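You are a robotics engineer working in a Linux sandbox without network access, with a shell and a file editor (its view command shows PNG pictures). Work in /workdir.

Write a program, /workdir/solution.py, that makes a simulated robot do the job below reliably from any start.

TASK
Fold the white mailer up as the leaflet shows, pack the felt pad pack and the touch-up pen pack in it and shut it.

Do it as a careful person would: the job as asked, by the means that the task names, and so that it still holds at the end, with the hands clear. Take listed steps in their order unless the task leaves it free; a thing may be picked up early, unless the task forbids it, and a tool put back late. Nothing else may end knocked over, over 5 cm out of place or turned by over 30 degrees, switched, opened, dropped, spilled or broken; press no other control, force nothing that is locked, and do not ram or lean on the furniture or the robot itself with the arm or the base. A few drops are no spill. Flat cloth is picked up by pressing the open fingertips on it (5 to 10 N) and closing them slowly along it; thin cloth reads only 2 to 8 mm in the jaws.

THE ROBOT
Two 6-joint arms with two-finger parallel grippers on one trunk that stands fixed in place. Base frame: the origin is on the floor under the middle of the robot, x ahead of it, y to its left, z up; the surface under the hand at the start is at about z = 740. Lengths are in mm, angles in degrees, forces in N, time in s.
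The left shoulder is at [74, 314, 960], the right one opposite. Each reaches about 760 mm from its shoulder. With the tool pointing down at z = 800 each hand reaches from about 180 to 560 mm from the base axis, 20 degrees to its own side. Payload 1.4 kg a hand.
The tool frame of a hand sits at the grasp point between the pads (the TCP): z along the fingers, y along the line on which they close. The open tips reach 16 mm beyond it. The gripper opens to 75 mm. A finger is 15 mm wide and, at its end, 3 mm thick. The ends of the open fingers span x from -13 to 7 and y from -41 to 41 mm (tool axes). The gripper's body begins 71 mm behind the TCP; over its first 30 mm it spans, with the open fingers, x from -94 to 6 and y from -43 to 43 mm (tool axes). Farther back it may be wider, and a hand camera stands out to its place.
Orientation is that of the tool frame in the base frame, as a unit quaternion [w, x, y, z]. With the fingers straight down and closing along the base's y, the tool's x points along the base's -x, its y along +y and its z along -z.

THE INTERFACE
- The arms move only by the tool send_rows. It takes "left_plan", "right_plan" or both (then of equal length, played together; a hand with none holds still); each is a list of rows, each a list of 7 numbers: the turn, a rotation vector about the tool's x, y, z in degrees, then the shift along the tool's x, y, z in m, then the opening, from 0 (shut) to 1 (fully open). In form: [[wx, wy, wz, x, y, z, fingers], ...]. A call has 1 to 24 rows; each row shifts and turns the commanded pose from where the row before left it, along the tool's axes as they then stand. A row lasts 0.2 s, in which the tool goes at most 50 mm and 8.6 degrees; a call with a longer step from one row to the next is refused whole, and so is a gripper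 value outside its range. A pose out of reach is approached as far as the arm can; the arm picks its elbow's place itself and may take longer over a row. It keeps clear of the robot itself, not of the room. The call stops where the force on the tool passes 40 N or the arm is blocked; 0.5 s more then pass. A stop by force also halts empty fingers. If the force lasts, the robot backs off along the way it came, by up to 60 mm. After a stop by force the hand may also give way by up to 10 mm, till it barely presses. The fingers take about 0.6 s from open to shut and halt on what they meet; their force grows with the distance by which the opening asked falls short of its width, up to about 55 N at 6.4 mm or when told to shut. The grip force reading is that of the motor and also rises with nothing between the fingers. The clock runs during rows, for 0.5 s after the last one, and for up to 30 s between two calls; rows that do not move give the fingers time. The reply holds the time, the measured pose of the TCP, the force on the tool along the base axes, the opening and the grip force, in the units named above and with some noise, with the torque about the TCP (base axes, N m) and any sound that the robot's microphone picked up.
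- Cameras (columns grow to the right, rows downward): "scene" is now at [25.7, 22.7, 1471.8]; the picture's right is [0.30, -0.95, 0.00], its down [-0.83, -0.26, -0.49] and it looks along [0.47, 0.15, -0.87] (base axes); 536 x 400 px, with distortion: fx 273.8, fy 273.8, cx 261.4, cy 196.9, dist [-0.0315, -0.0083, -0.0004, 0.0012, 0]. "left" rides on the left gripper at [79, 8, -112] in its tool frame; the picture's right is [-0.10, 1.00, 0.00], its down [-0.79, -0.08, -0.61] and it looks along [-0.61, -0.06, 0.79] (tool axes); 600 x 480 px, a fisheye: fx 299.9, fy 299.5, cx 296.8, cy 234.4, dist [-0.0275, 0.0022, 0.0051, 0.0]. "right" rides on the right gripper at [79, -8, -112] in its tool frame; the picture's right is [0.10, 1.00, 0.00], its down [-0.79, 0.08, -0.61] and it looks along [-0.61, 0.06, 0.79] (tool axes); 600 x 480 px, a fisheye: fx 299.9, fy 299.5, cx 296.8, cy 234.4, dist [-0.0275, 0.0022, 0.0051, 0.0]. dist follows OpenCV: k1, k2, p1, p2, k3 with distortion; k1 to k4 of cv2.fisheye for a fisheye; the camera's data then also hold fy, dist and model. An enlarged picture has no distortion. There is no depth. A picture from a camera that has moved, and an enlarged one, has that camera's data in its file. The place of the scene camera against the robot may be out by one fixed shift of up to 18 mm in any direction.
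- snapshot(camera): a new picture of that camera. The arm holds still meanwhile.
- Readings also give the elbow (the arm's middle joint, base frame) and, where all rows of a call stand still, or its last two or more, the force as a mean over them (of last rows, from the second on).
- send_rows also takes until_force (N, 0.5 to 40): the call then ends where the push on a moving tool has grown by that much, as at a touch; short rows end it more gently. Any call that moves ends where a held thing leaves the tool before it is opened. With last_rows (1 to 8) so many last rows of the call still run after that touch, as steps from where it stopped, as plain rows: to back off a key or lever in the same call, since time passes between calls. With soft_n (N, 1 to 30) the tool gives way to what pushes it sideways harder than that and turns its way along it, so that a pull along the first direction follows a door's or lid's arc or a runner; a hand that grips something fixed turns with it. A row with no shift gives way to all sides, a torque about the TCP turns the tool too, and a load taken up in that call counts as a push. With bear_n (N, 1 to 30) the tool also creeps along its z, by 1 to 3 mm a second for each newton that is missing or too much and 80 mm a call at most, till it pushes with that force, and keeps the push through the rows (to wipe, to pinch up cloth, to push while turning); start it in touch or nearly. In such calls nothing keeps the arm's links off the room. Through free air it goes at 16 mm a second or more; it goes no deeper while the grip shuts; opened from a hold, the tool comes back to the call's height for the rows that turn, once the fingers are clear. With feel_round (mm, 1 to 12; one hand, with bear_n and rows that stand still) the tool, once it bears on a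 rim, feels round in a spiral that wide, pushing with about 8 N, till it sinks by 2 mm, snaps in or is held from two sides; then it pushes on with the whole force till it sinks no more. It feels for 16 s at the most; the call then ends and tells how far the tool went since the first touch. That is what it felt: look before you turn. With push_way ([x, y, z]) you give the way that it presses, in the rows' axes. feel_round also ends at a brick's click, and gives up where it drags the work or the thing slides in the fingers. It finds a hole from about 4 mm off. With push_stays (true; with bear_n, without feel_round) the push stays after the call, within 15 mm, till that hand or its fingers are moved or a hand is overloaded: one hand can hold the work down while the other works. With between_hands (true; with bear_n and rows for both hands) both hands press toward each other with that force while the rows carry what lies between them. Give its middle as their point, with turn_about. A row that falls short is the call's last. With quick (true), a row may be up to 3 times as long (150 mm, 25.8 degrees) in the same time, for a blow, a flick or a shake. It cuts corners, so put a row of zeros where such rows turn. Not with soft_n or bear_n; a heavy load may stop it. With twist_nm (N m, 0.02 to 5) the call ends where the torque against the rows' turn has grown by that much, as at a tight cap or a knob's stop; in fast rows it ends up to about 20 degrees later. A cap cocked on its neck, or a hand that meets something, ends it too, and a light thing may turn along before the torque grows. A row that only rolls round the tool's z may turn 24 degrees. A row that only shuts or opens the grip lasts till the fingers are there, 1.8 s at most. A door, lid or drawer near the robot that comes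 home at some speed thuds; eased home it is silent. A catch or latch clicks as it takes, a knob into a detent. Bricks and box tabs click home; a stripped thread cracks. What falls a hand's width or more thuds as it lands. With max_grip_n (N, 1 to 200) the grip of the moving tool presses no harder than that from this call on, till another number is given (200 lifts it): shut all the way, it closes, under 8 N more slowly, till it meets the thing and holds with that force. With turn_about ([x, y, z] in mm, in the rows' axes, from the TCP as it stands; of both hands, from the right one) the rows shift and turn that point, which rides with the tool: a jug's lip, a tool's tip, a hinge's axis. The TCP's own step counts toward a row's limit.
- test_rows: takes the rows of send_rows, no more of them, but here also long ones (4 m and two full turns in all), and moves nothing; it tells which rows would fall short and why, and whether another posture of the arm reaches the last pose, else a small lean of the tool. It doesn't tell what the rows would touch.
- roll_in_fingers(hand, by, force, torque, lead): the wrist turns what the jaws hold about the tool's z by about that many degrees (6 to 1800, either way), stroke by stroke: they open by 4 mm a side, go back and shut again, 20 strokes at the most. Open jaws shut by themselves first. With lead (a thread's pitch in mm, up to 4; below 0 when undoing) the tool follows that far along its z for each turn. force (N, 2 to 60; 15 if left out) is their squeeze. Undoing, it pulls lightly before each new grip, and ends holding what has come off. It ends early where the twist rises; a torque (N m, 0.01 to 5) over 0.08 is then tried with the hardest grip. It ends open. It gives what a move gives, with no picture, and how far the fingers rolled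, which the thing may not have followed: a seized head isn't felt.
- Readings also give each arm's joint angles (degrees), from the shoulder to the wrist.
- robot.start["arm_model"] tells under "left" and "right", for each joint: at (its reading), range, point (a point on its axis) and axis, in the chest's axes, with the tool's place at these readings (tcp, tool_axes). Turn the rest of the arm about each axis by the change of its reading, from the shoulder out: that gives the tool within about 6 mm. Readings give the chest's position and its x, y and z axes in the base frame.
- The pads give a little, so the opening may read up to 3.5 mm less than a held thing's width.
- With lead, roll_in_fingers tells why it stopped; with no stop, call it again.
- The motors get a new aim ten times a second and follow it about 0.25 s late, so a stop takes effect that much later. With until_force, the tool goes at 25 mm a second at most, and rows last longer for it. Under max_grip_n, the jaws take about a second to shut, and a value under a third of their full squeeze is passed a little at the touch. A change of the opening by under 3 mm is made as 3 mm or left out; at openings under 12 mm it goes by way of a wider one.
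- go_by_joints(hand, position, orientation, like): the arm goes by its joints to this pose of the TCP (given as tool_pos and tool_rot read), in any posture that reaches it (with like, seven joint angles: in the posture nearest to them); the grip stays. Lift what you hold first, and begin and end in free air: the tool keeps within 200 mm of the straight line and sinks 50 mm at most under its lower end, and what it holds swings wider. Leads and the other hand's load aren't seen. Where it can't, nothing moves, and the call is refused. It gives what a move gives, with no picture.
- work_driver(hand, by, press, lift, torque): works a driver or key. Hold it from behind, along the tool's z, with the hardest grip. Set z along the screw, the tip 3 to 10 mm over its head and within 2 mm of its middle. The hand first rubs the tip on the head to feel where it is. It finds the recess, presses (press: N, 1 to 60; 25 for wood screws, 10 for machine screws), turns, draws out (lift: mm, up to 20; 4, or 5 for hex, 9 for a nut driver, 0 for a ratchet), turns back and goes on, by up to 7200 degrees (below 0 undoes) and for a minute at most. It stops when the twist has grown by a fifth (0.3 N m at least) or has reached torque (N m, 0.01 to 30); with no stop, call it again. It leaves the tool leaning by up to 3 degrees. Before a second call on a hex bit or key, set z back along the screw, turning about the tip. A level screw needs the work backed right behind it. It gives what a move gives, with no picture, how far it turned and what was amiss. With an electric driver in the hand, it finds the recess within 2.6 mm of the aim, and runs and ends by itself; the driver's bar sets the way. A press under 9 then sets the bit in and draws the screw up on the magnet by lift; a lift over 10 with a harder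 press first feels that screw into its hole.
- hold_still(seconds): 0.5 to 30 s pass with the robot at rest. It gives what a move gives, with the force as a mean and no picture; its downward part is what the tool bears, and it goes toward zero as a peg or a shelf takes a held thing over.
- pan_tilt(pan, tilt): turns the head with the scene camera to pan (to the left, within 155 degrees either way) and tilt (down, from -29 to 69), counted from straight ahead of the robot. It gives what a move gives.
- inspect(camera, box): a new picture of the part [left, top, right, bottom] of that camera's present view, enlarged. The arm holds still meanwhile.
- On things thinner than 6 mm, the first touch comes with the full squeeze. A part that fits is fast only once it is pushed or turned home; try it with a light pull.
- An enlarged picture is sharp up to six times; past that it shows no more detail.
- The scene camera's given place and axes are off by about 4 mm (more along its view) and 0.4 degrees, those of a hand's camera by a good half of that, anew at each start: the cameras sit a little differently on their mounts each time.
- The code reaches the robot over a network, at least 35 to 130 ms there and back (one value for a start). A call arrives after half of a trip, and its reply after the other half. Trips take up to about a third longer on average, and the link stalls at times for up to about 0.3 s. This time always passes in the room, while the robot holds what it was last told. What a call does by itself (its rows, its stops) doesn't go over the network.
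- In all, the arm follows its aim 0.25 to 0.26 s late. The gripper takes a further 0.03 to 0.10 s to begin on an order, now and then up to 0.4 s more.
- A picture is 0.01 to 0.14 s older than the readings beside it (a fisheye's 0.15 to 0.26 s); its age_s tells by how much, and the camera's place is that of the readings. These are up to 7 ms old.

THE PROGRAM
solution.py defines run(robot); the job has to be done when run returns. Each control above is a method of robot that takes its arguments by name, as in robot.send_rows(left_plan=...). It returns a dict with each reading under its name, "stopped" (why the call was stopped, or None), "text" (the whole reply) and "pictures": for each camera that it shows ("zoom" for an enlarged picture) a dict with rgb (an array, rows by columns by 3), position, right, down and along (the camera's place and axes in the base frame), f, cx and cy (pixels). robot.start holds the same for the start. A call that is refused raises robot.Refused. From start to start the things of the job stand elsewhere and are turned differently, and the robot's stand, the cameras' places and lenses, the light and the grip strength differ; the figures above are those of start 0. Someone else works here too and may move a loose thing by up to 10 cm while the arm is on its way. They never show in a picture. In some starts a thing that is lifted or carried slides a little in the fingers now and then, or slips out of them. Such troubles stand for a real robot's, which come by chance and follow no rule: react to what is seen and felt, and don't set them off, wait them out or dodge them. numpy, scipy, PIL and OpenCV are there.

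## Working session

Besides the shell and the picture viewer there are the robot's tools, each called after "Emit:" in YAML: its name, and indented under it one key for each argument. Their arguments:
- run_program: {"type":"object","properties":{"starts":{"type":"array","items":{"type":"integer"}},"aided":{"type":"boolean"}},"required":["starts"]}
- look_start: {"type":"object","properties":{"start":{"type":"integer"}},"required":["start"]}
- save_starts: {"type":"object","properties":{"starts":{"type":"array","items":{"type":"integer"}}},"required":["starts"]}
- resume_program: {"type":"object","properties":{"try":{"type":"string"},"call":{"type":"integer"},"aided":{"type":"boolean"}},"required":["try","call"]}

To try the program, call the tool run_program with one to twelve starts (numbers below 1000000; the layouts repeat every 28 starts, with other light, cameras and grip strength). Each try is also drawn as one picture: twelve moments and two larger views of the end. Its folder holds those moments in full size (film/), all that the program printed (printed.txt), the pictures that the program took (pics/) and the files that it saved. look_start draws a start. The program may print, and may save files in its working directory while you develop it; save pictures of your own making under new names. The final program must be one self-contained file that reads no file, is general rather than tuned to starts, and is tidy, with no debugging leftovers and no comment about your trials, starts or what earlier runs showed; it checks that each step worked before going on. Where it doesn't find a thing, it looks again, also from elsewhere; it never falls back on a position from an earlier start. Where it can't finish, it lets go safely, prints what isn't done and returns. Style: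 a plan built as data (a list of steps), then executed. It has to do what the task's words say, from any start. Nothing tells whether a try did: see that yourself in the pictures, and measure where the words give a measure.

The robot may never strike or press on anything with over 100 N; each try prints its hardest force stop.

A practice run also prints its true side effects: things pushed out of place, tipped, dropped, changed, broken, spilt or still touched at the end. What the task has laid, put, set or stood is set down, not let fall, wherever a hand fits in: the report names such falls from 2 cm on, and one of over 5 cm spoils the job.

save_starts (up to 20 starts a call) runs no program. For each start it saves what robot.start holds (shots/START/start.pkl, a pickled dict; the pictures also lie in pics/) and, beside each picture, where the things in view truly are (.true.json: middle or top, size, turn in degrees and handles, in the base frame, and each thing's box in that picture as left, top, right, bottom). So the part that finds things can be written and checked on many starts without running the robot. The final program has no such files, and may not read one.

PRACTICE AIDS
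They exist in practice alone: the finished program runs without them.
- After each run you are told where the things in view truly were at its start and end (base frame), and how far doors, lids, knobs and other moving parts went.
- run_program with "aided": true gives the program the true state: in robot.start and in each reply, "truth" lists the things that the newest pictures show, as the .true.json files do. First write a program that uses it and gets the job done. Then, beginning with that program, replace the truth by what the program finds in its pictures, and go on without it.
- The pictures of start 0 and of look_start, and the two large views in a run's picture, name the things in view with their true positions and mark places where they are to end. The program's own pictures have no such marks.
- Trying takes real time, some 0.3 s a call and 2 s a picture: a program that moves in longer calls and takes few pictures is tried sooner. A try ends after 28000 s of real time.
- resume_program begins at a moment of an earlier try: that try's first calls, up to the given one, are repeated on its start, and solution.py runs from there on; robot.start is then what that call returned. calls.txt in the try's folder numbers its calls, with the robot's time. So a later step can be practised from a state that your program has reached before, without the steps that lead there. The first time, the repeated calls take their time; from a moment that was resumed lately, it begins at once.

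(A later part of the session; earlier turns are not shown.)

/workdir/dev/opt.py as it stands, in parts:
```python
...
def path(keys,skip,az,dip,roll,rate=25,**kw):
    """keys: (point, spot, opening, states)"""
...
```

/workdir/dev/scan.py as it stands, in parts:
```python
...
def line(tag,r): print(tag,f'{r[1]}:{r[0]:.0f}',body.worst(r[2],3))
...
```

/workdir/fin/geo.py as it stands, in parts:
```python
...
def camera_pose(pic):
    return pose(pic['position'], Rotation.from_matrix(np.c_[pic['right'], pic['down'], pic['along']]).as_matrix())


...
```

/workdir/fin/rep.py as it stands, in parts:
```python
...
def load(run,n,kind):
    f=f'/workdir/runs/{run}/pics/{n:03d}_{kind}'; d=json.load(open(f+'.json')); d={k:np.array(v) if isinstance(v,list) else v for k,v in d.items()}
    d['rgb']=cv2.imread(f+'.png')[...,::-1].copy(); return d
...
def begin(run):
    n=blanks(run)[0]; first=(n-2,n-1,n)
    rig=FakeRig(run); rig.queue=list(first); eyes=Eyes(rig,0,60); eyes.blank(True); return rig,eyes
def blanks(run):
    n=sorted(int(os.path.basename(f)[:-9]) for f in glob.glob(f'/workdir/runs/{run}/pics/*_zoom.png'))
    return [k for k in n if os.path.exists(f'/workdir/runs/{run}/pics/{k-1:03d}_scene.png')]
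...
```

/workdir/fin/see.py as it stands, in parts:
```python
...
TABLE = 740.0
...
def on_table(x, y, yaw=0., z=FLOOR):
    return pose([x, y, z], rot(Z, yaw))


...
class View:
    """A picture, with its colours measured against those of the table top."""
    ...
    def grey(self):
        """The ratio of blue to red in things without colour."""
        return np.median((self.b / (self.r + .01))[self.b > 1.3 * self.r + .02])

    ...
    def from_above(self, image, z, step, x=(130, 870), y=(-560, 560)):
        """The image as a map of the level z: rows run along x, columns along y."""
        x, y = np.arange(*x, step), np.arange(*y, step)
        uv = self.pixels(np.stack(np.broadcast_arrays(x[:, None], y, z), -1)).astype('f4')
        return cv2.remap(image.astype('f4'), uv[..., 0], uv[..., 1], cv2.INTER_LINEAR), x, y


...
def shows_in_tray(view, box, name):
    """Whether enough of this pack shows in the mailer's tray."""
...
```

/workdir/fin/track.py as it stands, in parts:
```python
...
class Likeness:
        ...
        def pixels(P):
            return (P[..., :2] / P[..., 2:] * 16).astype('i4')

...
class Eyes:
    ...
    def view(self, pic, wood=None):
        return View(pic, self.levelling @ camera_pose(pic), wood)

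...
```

View /tmp/m.png

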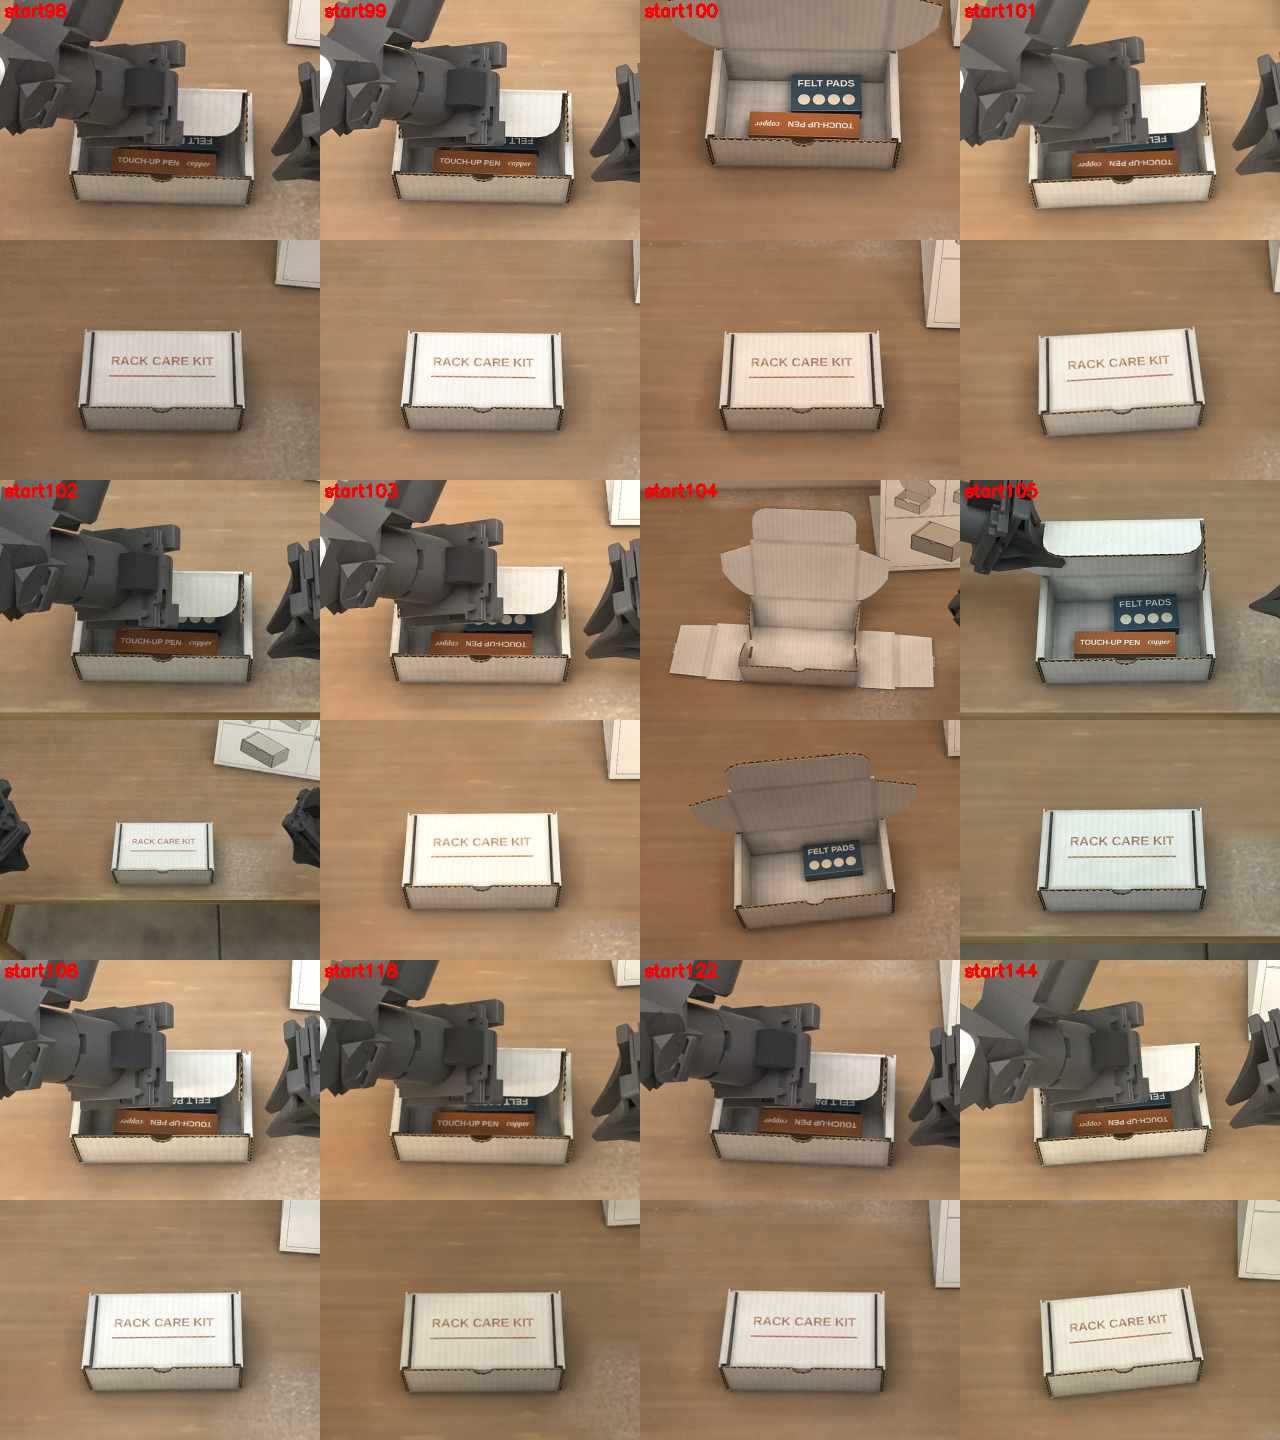

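```bash
cd /workdir && sed -n 1,128p fin/see.py; grep -n "shows_in_tray" fin/*.py
```

```text
# ---------------------------------------------------------------- seeing
TABLE = 740.0
FLOOR = TABLE + 1.4
CUBE = np.array(list(itertools.product((-.5, .5), repeat=3)))
PACKS = {'felt pad pack': np.array([75., 45, 17]), 'pen pack': np.array([115., 28, 17])}


def on_table(x, y, yaw=0., z=FLOOR):
    return pose([x, y, z], rot(Z, yaw))


def heading(T):
    return np.degrees(np.arctan2(T[1, 0], T[0, 0]))


def slid(T, v):
    """Pose T shifted by v[:2] and turned by v[2] on the table."""
    return nudge(T, [v[0], v[1], 0, 0, 0, v[2]])


def closed(image, size):
    """The image with its small gaps filled."""
    return cv2.morphologyEx(image, cv2.MORPH_CLOSE, np.ones((size, size)))


def opened(image, size):
    """The image without its small specks."""
    return cv2.morphologyEx(image, cv2.MORPH_OPEN, np.ones((size, size)))


def grown(image, size):
    return cv2.dilate(image, np.ones((size, size)))


class View:
    """A picture, with its colours measured against those of the table top."""

    def __init__(self, pic, camera, wood=None):
        self.pic, self.camera = pic, camera
        rgb = cv2.GaussianBlur(pic['rgb'].astype('f4'), (0, 0), .7)
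        if wood is None:
            r, g, b = colours = rgb.reshape(-1, 3)[::7].T
            wood = np.median(colours.T[(r > 90) & (b < .72 * r) & (g > .66 * r)], 0)
        self.wood = wood
        self.r, self.g, self.b = np.moveaxis(rgb / wood, -1, 0)
        self.white, self.green = np.clip((self.b - 1.25) / .45, 0, 1), (self.g + .03) / (self.r + .03)

    def pixels(self, P):
        return project(self.pic, self.camera, P)

    def faces(self, lit=False):
        """How much each pixel looks like a white face of the card, or only like a well lit one, from 0 to 1."""
        blue = self.b - self.r
        around, red = closed(blue, 7), closed(self.r, 7)
        signs = [(around / np.maximum(red * red, .2) - .08) / .2, blue / np.maximum(around, .05) * 1.25 - .1,
                 (red - .35) / .3]
        return np.prod(np.clip(signs[:2 + lit], 0, 1), 0)

    def grey(self):
        """The ratio of blue to red in things without colour."""
        return np.median((self.b / (self.r + .01))[self.b > 1.3 * self.r + .02])

    def tint(self, name):
        """How much each pixel looks like this pack, from 0 to 1: its top and sides, and its colour alone.
        Glare turns the pen pack pink by adding white, to which one mix of the colours is blind."""
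        if name == 'pen pack':
            pink = np.minimum((.6 * self.r - self.g + .4 * self.b - .04) / .04, (1.17 - self.green) / .07)
            return (np.clip(np.maximum((.98 - self.green) / .2, pink), 0, 1),) * 2
        body = np.clip((self.green - 1.04) / .24, 0, 1) * np.clip((1.15 - self.r) / .25, 0, 1)
        return body, body * np.clip(cv2.GaussianBlur(self.b - self.grey() * self.r, (0, 0), 2) / .08, 0, 1)

    def from_above(self, image, z, step, x=(130, 870), y=(-560, 560)):
        """The image as a map of the level z: rows run along x, columns along y."""
        x, y = np.arange(*x, step), np.arange(*y, step)
        uv = self.pixels(np.stack(np.broadcast_arrays(x[:, None], y, z), -1)).astype('f4')
        return cv2.remap(image.astype('f4'), uv[..., 0], uv[..., 1], cv2.INTER_LINEAR), x, y


def best_match(chart, x, y, shape, yaws, margin):
    """Where on a chart the polygons shape(yaw) are filled best, with the least of anything around them."""
    step, best = x[1] - x[0], (-np.inf, None)
    half = int((max(np.hypot(*p.T).max() for yaw in yaws for p in shape(yaw)) + margin) / step) + 1
    chart = cv2.copyMakeBorder(chart, half, half, half, half, cv2.BORDER_CONSTANT, value=0)
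    for yaw in yaws:
        body = np.zeros((2 * half + 1,) * 2, 'f4')
        for p in shape(yaw):
            cv2.fillPoly(body, [((p / step + half)[:, ::-1] * 16).astype('i4')], 1, shift=4)
        rim = grown(body, int(margin / step) * 2 + 1) - body
        score = (cv2.matchTemplate(chart, body / body.sum(), cv2.TM_CCORR)
                 - cv2.matchTemplate(np.abs(chart), rim / rim.sum(), cv2.TM_CCORR))
        i, j = np.unravel_index(score.argmax(), score.shape)
        if score[i, j] > best[0]:
            best = score[i, j], (x[i], y[j], yaw)
    return best


def spot_blank(view):
    """Rough pose of the flat blank anywhere on the table, or None."""
    def outline(yaw):
        return [panel[3] @ rot(Z, yaw)[:2, :2].T for panel in PANELS.values()]
    score, place = best_match(*view.from_above(view.white, TABLE + CARD, 4.), outline, range(0, 360, 3), 16)
    return on_table(*place) if score > .55 else None


def spot_pack(view, name):
    """Pose of a pack that lies anywhere on the table, or None."""
    size, (body, colour) = PACKS[name], view.tint(name)
    corners, middle = CUBE * size, TABLE + size[2] / 2

    def silhouette(yaw, slant=np.zeros(2)):
        P = corners @ rot(Z, yaw).T
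        return [cv2.convexHull((P[:, :2] + P[:, 2:] * slant).astype('f4'))[:, 0]]

    def filled(tint, step, *window):
        chart, x, y = view.from_above(tint, middle, step, *window)
        chart = closed(chart, int(8 / step) * 2 + 1)
        return chart - .6 * (1 - chart) * view.from_above(view.white, middle, step, *window)[0], x, y
    score, (x, y, yaw) = best_match(*filled(colour, 3.), silhouette, range(0, 180, 6), 15)
    if score < .5:
        return None
    slant = ([x, y] - view.camera[:2, 3]) / (view.camera[2, 3] - middle)
    score, place = best_match(*filled(body, .7, (x - 90, x + 90), (y - 90, y + 90)), lambda a: silhouette(a, slant),
                              yaw + np.arange(-12, 12.1, 1.5), 9)
    return on_table(*place, middle) if score > .55 else None


fin/ops.py:57:        self.packed = {name for name in PACKS if shows_in_tray(view, self.box, name)}
fin/see.py:129:def shows_in_tray(view, box, name):
```

```bash
cd /workdir && sed -n 1,140p fin/ops.py; cat fin/rep.py; cat /tmp/r90.py
```

```text
# ---------------------------------------------------------------- folding and packing
MIRROR = np.diag([1., -1, 1, 1])
BACK_CREASE = np.array([51.5, 0, 0])
# Where the fingertips set a pack down: x, y, z, how far from its middle they hold it, and their lean away from the lid.
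BERTHS = {'felt pad pack': (17, 43, 16, 20, 16), 'pen pack': (-16, 20, 22, 24, 9)}
# The folds of a side whose tab has clicked home.
LOCKED = {'outer': 90, 'top': 81, 'inner': 98, 'front ear': 90, 'back ear': 90}
# Where the fingertips hold the card down: x, y, their azimuth, dip and roll, and their opening.
HOLDS = {'back wall': (103, -10, (-88, 46, 0), 0), 'rear of floor': (22, 52, (-88, 46, 0), 0),
         'side of floor': (-5, 76, (-81, 42, 15), 0), 'flap': (0, 165, (-90, 46, 0), 70),
         'tray': (-5, 24, (-60, 52, 0), 0)}
# At these angles of an ear: the azimuth, dip and roll that keep the hand off the wing and the walls.
EAR_TURNS = {'front': ([-30, 30, 90, 150, 176], [-60, -70, -80, -99, -102], [48, 48, 48, 37, 34.5], [0, 0, 0, -3, -12]),
             'back': ([-35, 60, 90, 120, 176], [-42, -70, -70, -70, -52], [32, 32, 32, 28, 24], [-92] * 5)}


def swung(panel, deg, point):
    """Where a point of the flat blank gets to when this panel's crease is folded."""
    return at(hinge(*PANELS[panel][1:3], deg), point)


class Job(Bench):
    """Poses and forces are written for the left hand, in the mailer's frame; the right hand mirrors them."""

    def __init__(self, robot):
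        super().__init__(robot)
        self.holds = {self.left: None, self.right: None}
        self.folds, self.loose, self.locked, self.packed = dict.fromkeys(PANELS, 0.), {}, set(), set()

    # ---- how the mailer stands
    def slack(self):
        """The creases that may give a little while others are worked on."""
        folds = self.folds
        walls = [wall for wall in ('front', 'back') if folds[wall] > 20 and len(self.locked) < 2]
        flaps = [f'{side} {wall} ear' for side in HANDS for wall in walls]
        if folds['back'] > 42:
            flaps += ['left wing', 'right wing', 'lid']
        tuck = ['tuck'] if folds['tuck'] > 30 or 'lid' in self.holds.values() else []
        return walls + [name for name in flaps if folds[name] < 60] + tuck

    def look(self, **loose):
        """See where the mailer lies and how far its creases are folded."""
        self.box, self.folds = self.eyes.mailer(self.box, self.folds, self.slack(), loose or self.loose)

    def lock(self, side):
        """Note that a side's tab sits in its slot, which fixes the folds there."""
        self.locked.add(side)
        self.loose = {}
        self.folds.update({f'{side} {name}': angle for name, angle in LOCKED.items()})
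        if len(self.locked) == 2:
            self.folds.update(front=89.5, back=89.5)

    def see_packs(self):
        view = self.eyes.zoom(at(self.box, CUBE * [150, 230, 120]))
        self.packed = {name for name in PACKS if shows_in_tray(view, self.box, name)}
        self.log(str(self.packed))

    def frame(self, panel, folds=()):
        """A panel's pose in the mailer's frame, with these folds in place of the ones seen."""
        return panel_poses(np.eye(4), {**self.folds, **dict(folds)})[panel]

    def flap_height(self, side):
        return at(self.frame(side + ' inner'), [0, 213 if side == 'left' else -213, 0])[2]

    def is_shut(self):
        """Whether the lid lies level, with the tuck inside the front wall."""
        return self.folds['lid'] >= 86 and at(self.frame('tuck'), [240, 0, 0])[0] > -54

    # ---- moving about the mailer and holding it
    def way(self, arm, point, R, spot=END, push=(0, 0, 0), grip=None):
        """The waypoint at which this spot of the hand lies at this point."""
        M = MIRROR if arm.side < 0 else np.eye(4)
        return self.box @ M @ tips_at(point, R, spot) @ M, grip, list((self.box @ M)[:3, :3] @ push)

    def sweep(self, arm, way, start, end, force, most, stride=18):
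        """Push a panel round its crease, never far ahead of it, and the harder the more the fingertip lags."""
        angles = np.arange(start - 10, end + 20, 2.)
        tips = np.array([at(way(a)[0], END) for a in angles])
        reached, tired = start, 0
        while reached < end - 3 and tired < 3:
            aim = min(reached + stride, end + 4)
            self.go(arm, (way(aim)[0], way(aim - 10, force=force)[2]), speed=7, rest=1)
            before, reached = reached, angles[np.linalg.norm(tips - at(arm.now, END), axis=1).argmin()]
            tired += force >= most and reached < before + 4
            force = np.clip(force + np.clip(.13 * (aim - reached), -1, 2), 1, most)

    def stand_by(self, arm):
        return self.way(arm, [-60, 230, 130], tool(-60, 55))

    def leave(self, arm, opening=None, rise=12):
        """Let go, draw the hand back along its fingers and take it to the side of the mailer."""
        self.go(arm, [0, 0, 0], opening, speed=14)
        T = raised(arm.goal, rise)
        _, y, z = at(inv(self.box) @ T, END)
        clear = 150 if self.folds['lid'] > 15 else 105
        back = np.clip(min((clear - z) / -T[2, 2], 240 - y * arm.side), 0, 130)
        self.go(arm, T, T @ pose([0, 0, -back]), speed=14)
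        self.go(arm, self.stand_by(arm), speed=25)
        self.rig.anchor(arm)
        self.holds[arm] = None

    def leave_holds(self):
        for arm in self.holds:
            if self.holds[arm]:
                self.leave(arm)

    def withdraw(self, arm):
        """Set down what is in a hand, or take it off whatever it touches."""
        if arm in self.taken and arm.width > 15:
            self.put_back(arm)
        elif self.calibrations > 1 and np.linalg.norm(at(arm.now, END) - self.box[:3, 3]) < 270:
            self.leave(arm, max(30, arm.width + 12) if arm.grip < arm.width - 1.5 else None)
        elif at(arm.now, END)[2] < TABLE + 40:
            self.go(arm, [0, 0, 0], raised(arm.goal, 60), speed=14)
        self.holds[arm] = None

    def recover(self):
        """After a mishap, free both hands: first the one that was at work, unless the other is in its way."""
        busy = sorted(self.holds, key=lambda arm: bool(self.holds[arm]))
        for arm in busy * 2:
            if arm in busy:
                with contextlib.suppress(Trouble, self.rig.robot.Refused):
                    self.withdraw(arm)
                    busy.remove(arm)
        if self.calibrations > 1:
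            self.look()

    def press(self, arm, name):
        """Hold the card down with the fingertips, and see where it then lies."""
        other = self.other(arm)
        for each in (arm, other) if name == 'tray' else (arm,):
            if self.holds[each]:
                self.leave(each)
        x, y, angles, opening = HOLDS[name]
        R = tool(*angles)
        T, _, push = self.way(arm, [x, y, CARD / 2], R, lowest(R, opening), (0, 0, -24))
        self.holds[arm] = name
        self.go(arm, (raised(T, 25) @ pose([0, 0, -100]), opening), raised(T, 25))
"""replay of the looks of an unaided try, without the arms' readings"""
import sys,json,glob,os,numpy as np,cv2
sys.path.insert(0,'/workdir/fin'); import mk
G={}; exec(mk.final(),G); globals().update({k:v for k,v in G.items() if k[0]!='_'})
np.set_printoptions(precision=1,suppress=True,linewidth=170)
def load(run,n,kind):
    f=f'/workdir/runs/{run}/pics/{n:03d}_{kind}'; d=json.load(open(f+'.json')); d={k:np.array(v) if isinstance(v,list) else v for k,v in d.items()}
    d['rgb']=cv2.imread(f+'.png')[...,::-1].copy(); return d
class FakeRig:
    arms={}
    def __init__(s,run): s.run=run; s.queue=[]
    def call(s,c,**k):
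        if c=='pan_tilt': return {}
        n=s.queue.pop(0) if len(s.queue)>1 else s.queue[0]; kind='scene' if c=='snapshot' else 'zoom'
        return {'pictures':{kind:load(s.run,n,kind)}}
def unc(view,rig):
    packs=(view.green<.86)|(view.tint('felt pad pack')[1]>.6)&(view.r<.5); packs=grown(opened(packs.astype('u1'),7),5)
    dark=grown(opened((view.r<.45).astype('u1'),13),13); m=1-(packs|dark)
    for x0,y0,x1,y1 in getattr(rig,'mask',[]): m[y0:y1,x0:x1]=0
    return m
G['uncovered']=unc
def begin(run):
    n=blanks(run)[0]; first=(n-2,n-1,n)
    rig=FakeRig(run); rig.queue=list(first); eyes=Eyes(rig,0,60); eyes.blank(True); return rig,eyes
def blanks(run):
    n=sorted(int(os.path.basename(f)[:-9]) for f in glob.glob(f'/workdir/runs/{run}/pics/*_zoom.png'))
    return [k for k in n if os.path.exists(f'/workdir/runs/{run}/pics/{k-1:03d}_scene.png')]
def brief(f): return ' '.join(f"{''.join(w[0] for w in k.split()) if ' ' in k else k}={v:.0f}" for k,v in f.items() if abs(v)>1.5)
import sys; sys.path.insert(0,'/workdir/fin')
from rep import *
rig,eyes=begin('139_start90'); rig.queue=[134,135]; box=eyes.blank(); print(box[:2,3],heading(box))
job=Job.__new__(Job); job.eyes=eyes; job.box=box; job.folds=dict.fromkeys(PANELS,0.); job.locked=set(); job.holds={}
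for n,st,mask in ((144,8,[(0,0,290,200),(380,190,540,330)]),(169,8,[(0,90,130,200),(380,30,540,150)]),(175,8,[(0,90,130,200)]),(186,9,[(0,90,130,200)]),(197,9,[(0,90,130,200)]),(208,9,[(0,90,130,200)]),(244,9,[])):
    rig.queue=[n]; rig.mask=mask; job.loose=PLAN[st].loose
    if n==186: job.folds.update({s+' front ear':-11 for s in HANDS})
    if n==169: job.folds['floor']=0
    job.look(); print(n,job.box[:2,3],round(heading(job.box),1),brief(job.folds))
```

```bash
cd /workdir && ls runs/141_start104/pics | grep -E "zoom|scene" | grep png | tr '\n' ' ' | tail -c 900; echo; grep -n "" runs/141_start104/calls.txt | sed -n 520,620p | cut -c1-110
```

```text
om.png 339_zoom.png 351_zoom.png 360_zoom.png 366_zoom.png 376_zoom.png 386_zoom.png 393_zoom.png 403_zoom.png 413_zoom.png 423_zoom.png 431_zoom.png 434_zoom.png 450_zoom.png 466_zoom.png 483_zoom.png 490_zoom.png 505_zoom.png 523_zoom.png 528_scene.png 544_zoom.png 545_zoom.png 547_zoom.png 548_scene.png 550_scene.png 559_scene.png 561_scene.png 569_scene.png 571_scene.png 575_scene.png 579_scene.png 583_scene.png 586_scene.png 588_zoom.png 590_zoom.png 591_scene.png 593_scene.png 598_scene.png 602_scene.png 606_scene.png 609_scene.png 611_zoom.png 613_zoom.png 614_scene.png 616_scene.png 620_scene.png 624_scene.png 628_scene.png 631_scene.png 633_zoom.png 635_zoom.png 636_scene.png 638_scene.png 642_scene.png 646_scene.png 650_scene.png 653_scene.png 655_zoom.png 657_zoom.png 658_scene.png 660_scene.png 664_scene.png 668_scene.png 672_scene.png 675_scene.png 677_zoom.png 678_zoom.png 
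520:520 1096.5 s send_rows
521:521 1096.7 s snapshot
522:522 1096.9 s snapshot
523:523 1097.1 s snapshot
524:524 1099.0 s send_rows
525:525 1099.1 s snapshot
526:526 1099.3 s snapshot
527:527 1099.5 s snapshot
528:528 1102.9 s send_rows
529:529 1103.0 s snapshot
530:530 1103.2 s snapshot
531:531 1103.4 s snapshot
532:532 1105.0 s pan_tilt
533:533 1105.1 s snapshot
534:534 1106.5 s pan_tilt
535:535 1108.1 s pan_tilt
536:536 1108.2 s snapshot
537:537 1109.7 s pan_tilt
538:538 1109.9 s inspect
539:539 1113.8 s send_rows
540:540 1113.9 s inspect
541:541 1114.0 s snapshot
542:542 1115.0 s send_rows
543:543 1115.1 s snapshot
544:544 1115.3 s snapshot
545:545 1115.5 s snapshot
546:546 1117.5 s send_rows
547:547 1118.3 s go_by_joints
548:548 1118.4 s snapshot
549:549 1118.7 s snapshot
550:550 1118.8 s snapshot
551:551 1122.2 s send_rows
552:552 1122.3 s snapshot
553:553 1122.5 s snapshot
554:554 1122.7 s snapshot
555:555 1124.3 s pan_tilt
556:556 1124.4 s snapshot
557:557 1125.8 s pan_tilt
558:558 1127.4 s pan_tilt
559:559 1127.5 s snapshot
560:560 1129.0 s pan_tilt
561:561 1129.2 s inspect
562:562 1133.4 s send_rows
563:563 1133.5 s inspect
564:564 1133.6 s snapshot
565:565 1134.7 s send_rows
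566:566 1134.8 s snapshot
567:567 1135.0 s snapshot
568:568 1135.2 s snapshot
569:569 1137.2 s send_rows
570:570 1137.3 s snapshot
571:571 1137.5 s snapshot
572:572 1137.7 s snapshot
573:573 1141.0 s send_rows
574:574 1141.1 s snapshot
575:575 1141.3 s snapshot
576:576 1141.5 s snapshot
577:577 1143.1 s pan_tilt
578:578 1143.2 s snapshot
579:579 1144.6 s pan_tilt
580:580 1146.2 s pan_tilt
581:581 1146.3 s snapshot
582:582 1147.8 s pan_tilt
583:583 1148.0 s inspect
584:584 1151.7 s send_rows
585:585 1151.8 s inspect
586:586 1151.9 s snapshot
587:587 1152.9 s send_rows
588:588 1153.0 s snapshot
589:589 1153.2 s snapshot
590:590 1153.4 s snapshot
591:591 1155.3 s send_rows
592:592 1155.4 s snapshot
593:593 1155.6 s snapshot
594:594 1155.8 s snapshot
595:595 1159.1 s send_rows
596:596 1159.2 s snapshot
597:597 1159.5 s snapshot
598:598 1159.6 s snapshot
599:599 1161.2 s pan_tilt
600:600 1161.3 s snapshot
601:601 1162.8 s pan_tilt
602:602 1164.3 s pan_tilt
603:603 1164.4 s snapshot
604:604 1165.9 s pan_tilt
605:605 1166.1 s inspect
606:606 1169.9 s send_rows
607:607 1170.0 s inspect
608:608 1170.1 s snapshot
609:609 1171.1 s send_rows
610:610 1171.2 s snapshot
611:611 1171.4 s snapshot
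612:612 1171.5 s snapshot
613:613 1173.5 s send_rows
614:614 1173.6 s snapshot
615:615 1173.8 s snapshot
616:616 1174.0 s snapshot
617:617 1177.3 s send_rows
618:618 1177.5 s snapshot
619:619 1177.7 s snapshot
620:620 1177.8 s snapshot
```

```bash
cd /workdir && grep -n "see_packs\|self.packed" fin/*.py; grep -n "def pack" -A75 fin/ops.py; grep -n "def zoom" -A25 fin/track.py fin/see.py; grep -n "def view" -A12 fin/track.py fin/see.py
```

```text
fin/ops.py:30:        self.folds, self.loose, self.locked, self.packed = dict.fromkeys(PANELS, 0.), {}, set(), set()
fin/ops.py:55:    def see_packs(self):
fin/ops.py:57:        self.packed = {name for name in PACKS if shows_in_tray(view, self.box, name)}
fin/ops.py:58:        self.log(str(self.packed))
fin/ops.py:464:            self.see_packs()
fin/ops.py:465:        if name in self.packed:
fin/ops.py:483:        self.see_packs()
fin/same.py:14:    Rig.call=call; Rig.snapshot=lambda s,a:None; Job.log=lambda *a:0; Job.sight=lambda s,a,**k:a.sightings.append(0) or True; Job.see_packs=lambda s:0
448:    def pack_in(self, name, arm):
449-        """Set a pack on the floor of the tray, clear of where the wings and the tuck will come down."""
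450-        (x, y, z, offset, lean), width = BERTHS[name], PACKS[name][1]
451-
452-        def over(x, y, z, lean=lean, opening=0):
453-            return self.way(arm, [x, y, z], rot(Y, -lean) @ tool(-90, 70), (0, -opening / 2, TIP))[0]
454-
455-        def ways(pack):
456-            for grasp in grasps(pack, 70, offset):
457-                end = beside[:3, 3] * (X + Y) + grasp[:3, 3] * Z
458-                for extra in (0, -360 * arm.side):
459-                    yield carried(grasp, end, gap(grasp, beside)[1][2] + extra, 9)
460-        beside = over(-15, 215, 22, 0)
461-        self.leave_holds()
462-        self.clear_view()
463-        if self.tries:
464-            self.see_packs()
465-        if name in self.packed:
466-            return
467-        way = self.take(arm, name, ways)
468-        self.carry(arm, name, *[raised(T, 18) for T in way])
469-        self.carry(arm, name, over(-15, 215, 86, 4), over(-12, y + 10, 86, 6), over(x / 2 - 8, y, 58, lean / 2 + 3),
470-                   over(x - 3, y, 38))
471-        self.log('in')
472-        self.carry(arm, name, over(x - 2, y, z + 9), over(x, y, z), speed=4)
473-        self.log('set', True)
474-        self.set_grip(arm, width + 7)
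475-        if name == 'felt pad pack':
476-            # The pack has tipped flat: the front fingertip slides it to the back wall, to make room for the other.
477-            self.go(arm, *[(over(x, y - offset, 12, 19, opening), opening)
478-                           for x, opening in ((-9, 50), (10, 35), (2, 35))], speed=5)
479-            self.log('shove', True)
480-        self.go(arm, over(x - lean / 4, y, 42), speed=8, max_grip_n=200)
481-        self.go(arm, over(-12, y, 70, 8), over(-15, y + 40, 100, 6), over(-30, 215, 120, 0), speed=10)
482-        self.look()
483-        self.see_packs()
484-
485-    # ---- the lid
486-    def fold_tuck(self, arm):
487-        """Push the tuck over while the other hand holds the lid. It has to spring back to less than square, for
488-        only its push against the front wall keeps the lid shut."""
489-        def tuck(a, radius=None, force=0., y=15):
490-            F = self.frame('tuck', {'tuck': a})
491-            point = at(F, [208.4 + (radius or np.interp(a, [90, 150], [45, 39])), y, -6])
492-            R = tool(*along(a, [-20, 40, 90, 160], [-78, -80, -80, -68], [34, 38, 48, 50]))
493-            return self.way(arm, point, R, END, F[:3, 2] * force, 0)
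494-        self.hold_lid(self.other(arm))
495-        start = self.folds['tuck'] - 8
496-        self.go(arm, self.way(arm, [20, 150, 195], tool(-76, 34), grip=0), tuck(start - 18, y=95), tuck(start - 18))
497-        self.go(arm, tuck(start, force=1), speed=7)
498-        self.sweep(arm, tuck, start, 147 + 4 * self.tries, 4, 10)
499-        self.log('tuck', True)
500-        if self.tries:
501-            self.rig.dwell(10 * self.tries)
502-        self.go(arm, *map(tuck, range(140, 59, -20)), tuck(50, 60), speed=10)
503-
504-    def fold_wing(self, arm):
505-        """Lay a wing against the inside of the lid, from where it springs back to square."""
506-        def wing(a, radius=36, force=0.):
507-            F = self.frame('left wing', {'left wing': a})
508-            R = tool(*along(a, [0, 170], [-76, -55], [28, 18], [0, 60]))
509-            return self.way(arm, at(F, [149.5, 81 + radius, -7]), R, END, F[:3, 2] * force, 0)
510-        (self.hold_lid if arm is self.right else self.hold_wall)(self.other(arm))
511-        start = self.folds[arm.name + ' wing'] - 22
512-        self.go(arm, self.way(arm, [15, 175, 145], tool(-76, 38), grip=0), wing(start, 75), wing(start))
513-        self.sweep(arm, wing, start, (158 if arm is self.right else 169) + 5 * self.tries, 2, 7, 26)
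514-        self.rig.dwell(5 + 15 * self.tries)
515-        self.log('wing')
516-        self.go(arm, *[wing(a, force=1) for a in range(160, 99, -20)], wing(80), speed=6)
517-        self.log('back')
518-        self.go(arm, wing(60), wing(60, 80), speed=8)
519-
520-    def wedge(self, arm, lid, tuck, slack, force, lift=0.):
521-        """The front fingertip on the tuck, and the rear finger behind the corner between tuck and lid."""
522-        radius, lean = along(lid, [0, 17, 30, 62, 73], [40, 40, 38, 33, 22], [6, 22, 25, 25, 25])
523-        F, R = self.frame('lid', {'lid': lid}), rot(Y, -lean)
fin/track.py:182:    def zoom(self, points, margin=9):
fin/track.py-183-        """An enlarged picture that holds these points."""
fin/track.py-184-        uv, size = self.whole.pixels(points), np.array(self.whole.r.shape[::-1])
fin/track.py-185-        half = size * min(.5, max(1 / 12, *((np.ptp(uv, axis=0) / 2 + margin) / size)))
fin/track.py-186-        middle = np.clip((uv.min(0) + uv.max(0)) / 2, half, size - half)
fin/track.py-187-        box = [int(v) for v in (*(middle - half), *(middle + half))]
fin/track.py-188-        return self.view(self.rig.call('inspect', camera='scene', box=box)['pictures']['zoom'], self.whole.wood)
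fin/track.py-189-
fin/track.py-190-    def blank(self, level=False):
fin/track.py-191-        """Pose of the flat blank, or None. It lies level, so it can also show how the camera is tilted."""
fin/track.py-192-        self.whole = self.wide()
fin/track.py-193-        rough = spot_blank(self.whole)
fin/track.py-194-        if rough is None:
fin/track.py-195-            return None
fin/track.py-196-        view = self.zoom(at(rough, EDGE_POINT))
fin/track.py-197-        moved, spread = (nudge, [9, 9, 12, .5, .5, 3]) if level else (slid, [9, 9, 3.])
fin/track.py-198-        _, T, count, share = fit_flat(view.pic, lambda x: (view.camera, moved(rough, x)), np.array(spread),
fin/track.py-199-                                      (12, 8, 4, 3, 3))
fin/track.py-200-        if count < 120 or share < .7:
fin/track.py-201-            return None
fin/track.py-202-        flat = on_table(*T[:2, 3], heading(T))
fin/track.py-203-        self.levelling = flat @ inv(T) @ self.levelling
fin/track.py-204-        covered = np.zeros(self.whole.r.shape, 'u1')
fin/track.py-205-        for outline in FACES:
fin/track.py-206-            cv2.fillPoly(covered, [self.whole.pixels(at(T, outline[1, :, :3])).round().astype('i4')], 1)
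fin/track.py-207-        # What else looks white, such as a glare on the table, is kept in mind so as not to take it for card.
fin/track.py:168:    def view(self, pic, wood=None):
fin/track.py-169-        return View(pic, self.levelling @ camera_pose(pic), wood)
fin/track.py-170-
fin/track.py-171-    def wide(self):
fin/track.py-172-        return self.view(self.rig.call('snapshot', camera='scene')['pictures']['scene'])
fin/track.py-173-
fin/track.py-174-    def glance(self, aside):
fin/track.py-175-        """A picture with the head turned aside, after which it turns back."""
fin/track.py-176-        pan, tilt = self.gaze
fin/track.py-177-        self.rig.call('pan_tilt', pan=pan + aside, tilt=tilt)
fin/track.py-178-        view = self.wide()
fin/track.py-179-        self.rig.call('pan_tilt', pan=pan, tilt=tilt)
fin/track.py-180-        return view
```

```bash
cd /workdir && cat > /tmp/f1.py <<'E'
import sys; sys.path.insert(0,'/workdir/fin')
from rep import *
run='141_start104'
rig,eyes=begin(run); print(eyes.whole.wood)
box=on_table(426,77,6)
ims=[]
for n in (544,545,547,590,678):
    pic=load(run,n,'zoom'); v=eyes.view(pic,eyes.whole.wood)
    c=v.b>1.45*v.grey()*(v.r+.02)
    uv=v.pixels(np.array([[455,57,760.]]))[0].astype(int)
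    print(n,v.grey(),uv,[np.round(np.median(a[uv[1]-25:uv[1]+25,uv[0]-40:uv[0]+40]),2) for a in (v.r,v.g,v.b)],np.median(pic['rgb'][uv[1]-25:uv[1]+25,uv[0]-40:uv[0]+40].reshape(-1,3),0),shows_in_tray(v,box,'felt pad pack'))
    im=pic['rgb'][...,::-1].copy(); im2=im.copy(); im2[c]=(0,255,0); ims.append(np.vstack([im,im2]))
cv2.imwrite('/tmp/m.png',np.hstack(ims[1:4]))
E
python /tmp/f1.py
```

```text
[181.9 141.2 112.7]
544 1.7933846 [245 259] [np.float32(0.89), np.float32(1.03), np.float32(1.15)] [162. 146. 130.] False
545 1.8385048 [254 180] [np.float32(0.91), np.float32(1.05), np.float32(1.17)] [166. 149. 133.] False
547 1.8473077 [254 181] [np.float32(0.93), np.float32(1.07), np.float32(1.2)] [170. 152. 136.] False
590 1.8568316 [314 134] [np.float32(0.36), np.float32(0.46), np.float32(0.61)] [52. 63. 68.] False
678 1.8373168 [332 211] [np.float32(0.43), np.float32(0.52), np.float32(0.62)] [73. 68. 69.] False
```

View /tmp/m.png

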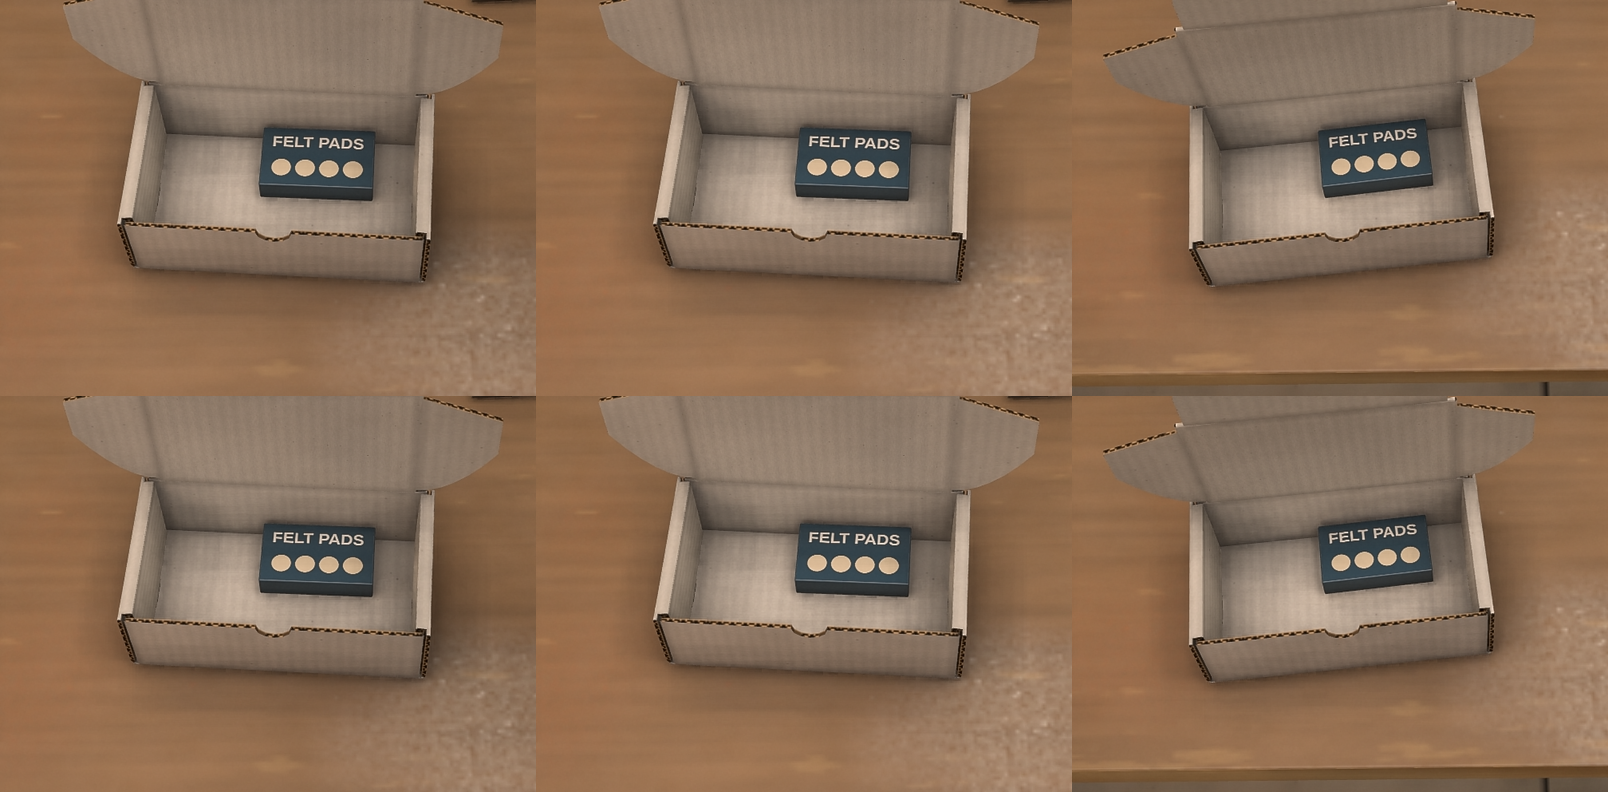

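```bash
cd /workdir && cat > /tmp/f2.py <<'E'
import sys; sys.path.insert(0,'/workdir/fin')
from rep import *
for d in sorted(glob.glob('/workdir/runs/13[89]_*')+glob.glob('/workdir/runs/141_*')):
    run=os.path.basename(d)
    if not os.path.isdir(d+'/pics'): continue
    bl=[b for b in blanks(run) if b<230]
    out=[]
    for n in (bl[0],bl[-1]):
        pic=load(run,n-1,'scene'); v=View(pic,camera_pose(pic))
        ch=[v.from_above(a,TABLE,4.,(340,600),(-450,450))[0] for a in (v.r,v.g,v.b)]
        r,g,b=[c.ravel() for c in ch]; m=(r>.5)&(b<1.25*r)
        zz=View(load(run,n,'zoom'),np.eye(4),v.wood); q=zz.b/(zz.r+.01); 
        out.append(f"{n:3d} wood {v.wood.round()} tbl {np.median(r[m]):.2f} {np.median(g[m]/r[m]):.2f} {np.median(b[m]/r[m]):.2f} grey {v.grey():.2f} zg {zz.grey():.2f}")
    print(run[:12].ljust(12),' | '.join(out))
E
python /tmp/f2.py
```

```text
138_start72    7 wood [170. 131.  97.] tbl 1.04 1.00 1.00 grey 1.52 zg 1.55 | 223 wood [171. 131.  97.] tbl 1.04 1.00 1.00 grey 1.50 zg 1.54
138_start75    6 wood [188. 149. 112.] tbl 1.04 1.01 1.01 grey 1.50 zg 1.55 | 186 wood [187. 148. 112.] tbl 1.04 1.00 1.00 grey 1.50 zg 1.55
138_start76    6 wood [194. 150. 112.] tbl 1.04 1.00 1.01 grey 1.52 zg 1.62 | 228 wood [171. 132.  99.] tbl 0.96 1.00 1.00 grey 1.52 zg 1.60
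138_start77    6 wood [168. 133.  93.] tbl 1.05 1.00 1.00 grey 1.50 zg 1.52 | 199 wood [167. 132.  93.] tbl 1.05 1.00 0.99 grey 1.51 zg 1.53
138_start78    6 wood [158. 127.  96.] tbl 1.04 1.00 1.00 grey 1.48 zg 1.53 | 209 wood [147. 119.  90.] tbl 0.98 0.99 0.99 grey 1.50 zg 1.52
138_start79    6 wood [202. 159. 115.] tbl 1.04 1.00 1.01 grey 1.46 zg 1.66 | 211 wood [181. 143. 104.] tbl 1.00 1.00 1.01 grey 1.48 zg 1.62
138_start80    5 wood [163. 126.  93.] tbl 1.04 1.00 1.01 grey 1.50 zg 1.57 | 226 wood [146. 113.  84.] tbl 1.03 1.00 0.99 grey 1.51 zg 1.55
138_start81    7 wood [195. 153. 110.] tbl 1.03 1.01 1.01 grey 1.49 zg 1.56 | 140 wood [195. 153. 109.] tbl 1.03 1.00 1.01 grey 1.49 zg 1.56
138_start82    6 wood [186. 150. 107.] tbl 1.05 1.00 1.00 grey 1.45 zg 1.55 | 153 wood [184. 148. 105.] tbl 1.04 1.00 1.00 grey 1.46 zg 1.55
138_start83    6 wood [193. 149. 108.] tbl 1.05 0.99 0.99 grey 1.46 zg 1.53 | 147 wood [191. 148. 107.] tbl 1.05 1.00 0.99 grey 1.47 zg 1.54
138_start84    5 wood [159. 129.  98.] tbl 1.05 1.00 1.02 grey 1.52 zg 1.55 | 145 wood [159. 129.  98.] tbl 1.05 1.00 1.01 grey 1.52 zg 1.55
138_start85    6 wood [171. 135.  94.] tbl 1.02 0.99 0.97 grey 1.48 zg 1.50 | 211 wood [165. 131.  91.] tbl 1.01 0.98 0.95 grey 1.49 zg 1.49
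139_start86    6 wood [177. 133.  95.] tbl 1.03 1.00 0.98 grey 1.50 zg 1.53 | 206 wood [176. 133.  96.] tbl 1.03 0.99 0.98 grey 1.49 zg 1.52
139_start87    6 wood [177. 142. 104.] tbl 1.04 0.99 1.00 grey 1.45 zg 1.53 | 224 wood [170. 136.  99.] tbl 1.00 1.00 1.01 grey 1.50 zg 1.56
139_start88    6 wood [171. 136.  99.] tbl 1.05 1.00 1.00 grey 1.46 zg 1.55 | 228 wood [167. 134.  99.] tbl 0.98 0.99 0.99 grey 1.47 zg 1.52
139_start89    5 wood [167. 131.  95.] tbl 1.04 1.00 1.01 grey 1.46 zg 1.54 | 169 wood [165. 130.  95.] tbl 1.04 1.00 1.00 grey 1.46 zg 1.54
139_start90    6 wood [168. 138. 109.] tbl 1.05 1.00 1.01 grey 1.51 zg 1.54 | 135 wood [166. 136. 108.] tbl 1.05 1.00 1.01 grey 1.50 zg 1.54
139_start91    6 wood [186. 144. 101.] tbl 1.04 1.00 1.00 grey 1.45 zg 1.54 | 212 wood [164. 127.  89.] tbl 1.00 1.00 0.99 grey 1.47 zg 1.54
139_start92    7 wood [194. 158. 116.] tbl 1.05 1.00 1.00 grey 1.45 zg 1.54 | 153 wood [195. 159. 117.] tbl 1.05 1.00 1.00 grey 1.44 zg 1.53
139_start93    6 wood [172. 137. 101.] tbl 1.03 1.00 1.00 grey 1.50 zg 1.55 | 221 wood [165. 131.  97.] tbl 0.98 1.00 1.00 grey 1.54 zg 1.55
139_start94    7 wood [181. 148. 111.] tbl 1.04 1.00 1.00 grey 1.50 zg 1.54 | 104 wood [165. 136. 102.] tbl 1.01 1.00 1.00 grey 1.50 zg 1.51
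139_start95    6 wood [144. 114.  82.] tbl 1.03 1.00 1.00 grey 1.46 zg 1.56 | 147 wood [143. 114.  82.] tbl 1.03 1.01 1.00 grey 1.46 zg 1.56
139_start96    6 wood [188. 149. 108.] tbl 1.04 1.00 1.00 grey 1.45 zg 1.60 | 225 wood [164. 130.  94.] tbl 1.03 1.00 0.99 grey 1.48 zg 1.57
139_start97    6 wood [173. 138. 105.] tbl 1.02 1.01 1.02 grey 1.49 zg 1.57 | 167 wood [172. 138. 105.] tbl 1.03 1.01 1.02 grey 1.49 zg 1.57
141_start100   6 wood [182. 137.  99.] tbl 1.04 1.00 0.99 grey 1.46 zg 1.54 | 190 wood [183. 137.  99.] tbl 1.03 1.00 0.99 grey 1.46 zg 1.54
141_start101   6 wood [170. 135.  98.] tbl 1.04 1.00 1.00 grey 1.50 zg 1.56 | 219 wood [174. 138. 101.] tbl 1.03 1.00 0.99 grey 1.48 zg 1.55
141_start102   7 wood [175. 145. 109.] tbl 1.04 1.01 1.01 grey 1.47 zg 1.54 | 214 wood [156. 130.  98.] tbl 0.97 1.01 1.02 grey 1.51 zg 1.54
141_start103   6 wood [197. 154. 112.] tbl 1.04 1.01 1.01 grey 1.45 zg 1.61 | 172 wood [196. 153. 112.] tbl 1.05 1.00 1.00 grey 1.45 zg 1.60
141_start104   5 wood [182. 141. 113.] tbl 1.00 0.95 0.83 grey 1.35 zg 1.31 | 223 wood [181. 149. 121.] tbl 0.96 0.90 0.79 grey 1.31 zg nan
141_start105   6 wood [174. 148. 112.] tbl 1.04 1.00 1.01 grey 1.51 zg 1.54 | 174 wood [174. 148. 112.] tbl 1.04 1.00 1.01 grey 1.52 zg 1.55
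141_start108   6 wood [183. 150. 113.] tbl 1.02 1.00 1.02 grey 1.47 zg 1.55 | 223 wood [163. 133. 100.] tbl 1.03 0.98 0.97 grey 1.51 zg 1.54
141_start118   6 wood [178. 141. 100.] tbl 1.04 0.99 0.99 grey 1.50 zg 1.53 | 150 wood [177. 140. 100.] tbl 1.03 1.00 1.00 grey 1.50 zg 1.53
141_start122   7 wood [165. 131.  98.] tbl 1.03 1.00 1.00 grey 1.51 zg 1.54 | 207 wood [161. 128.  97.] tbl 0.95 1.00 1.00 grey 1.51 zg 1.52
141_start144   6 wood [178. 143. 103.] tbl 1.04 1.00 1.00 grey 1.46 zg 1.55 | 218 wood [164. 133.  97.] tbl 1.00 0.98 0.96 grey 1.48 zg 1.50
141_start98    5 wood [170. 134. 101.] tbl 1.05 1.01 1.02 grey 1.48 zg 1.54 | 180 wood [169. 134. 100.] tbl 1.05 1.00 1.01 grey 1.48 zg 1.54
141_start99    6 wood [183. 146. 110.] tbl 1.04 1.00 1.00 grey 1.45 zg 1.57 | 218 wood [163. 131.  98.] tbl 1.00 1.00 1.01 grey 1.50 zg 1.56
numpy/_core/fromnumeric.py:3860: RuntimeWarning: Mean of empty slice.
  return _methods._mean(a, axis=axis, dtype=dtype,
numpy/_core/_methods.py:144: RuntimeWarning: invalid value encountered in divide
  ret = ret.dtype.type(ret / rcount)
```

```bash
cd /workdir && grep -n "View(\|\.view(\|\.wood" fin/{see,track,push,prep,ops,main,arm}.py; cat > /tmp/f3.py <<'E'
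import sys; sys.path.insert(0,'/workdir/fin')
from rep import *
ims=[]
for run,n in (('141_start104',4),('141_start104',222),('141_start104',548),('141_start105',5)):
    pic=load(run,n,'scene'); rgb=cv2.GaussianBlur(pic['rgb'].astype('f4'),(0,0),.7); r,g,b=np.moveaxis(rgb,-1,0)
    m=(r>90)&(b<.72*r)&(g>.66*r)
    im=pic['rgb'][...,::-1].copy(); im2=im.copy(); im2[m]=(0,255,0)
    H=np.histogram2d((g/r)[r>90],(b/r)[r>90],bins=(100,134),range=((.4,1.15),(.2,1.2)))[0]
    H=cv2.resize((np.sqrt(H/H.max())*255).astype('u1'),(536,400),interpolation=0); H=cv2.cvtColor(H,8)
    cv2.line(H,(int(.52*536),0),(int(.52*536),399),(0,0,255)); cv2.line(H,(0,int(.26/.75*400)),(535,int(.26/.75*400)),(0,0,255))
    ims.append(np.vstack([im,im2,H]))
cv2.imwrite('/tmp/m.png',cv2.resize(np.hstack(ims),None,fx=.7,fy=.7,interpolation=cv2.INTER_AREA))
E
python /tmp/f3.py
```

```text
fin/see.py:46:        self.wood = wood
fin/track.py:169:        return View(pic, self.levelling @ camera_pose(pic), wood)
fin/track.py:172:        return self.view(self.rig.call('snapshot', camera='scene')['pictures']['scene'])
fin/track.py:188:        return self.view(self.rig.call('inspect', camera='scene', box=box)['pictures']['zoom'], self.whole.wood)
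fin/prep.py:164:        return View(pic, arm.now @ arm.mount)
```

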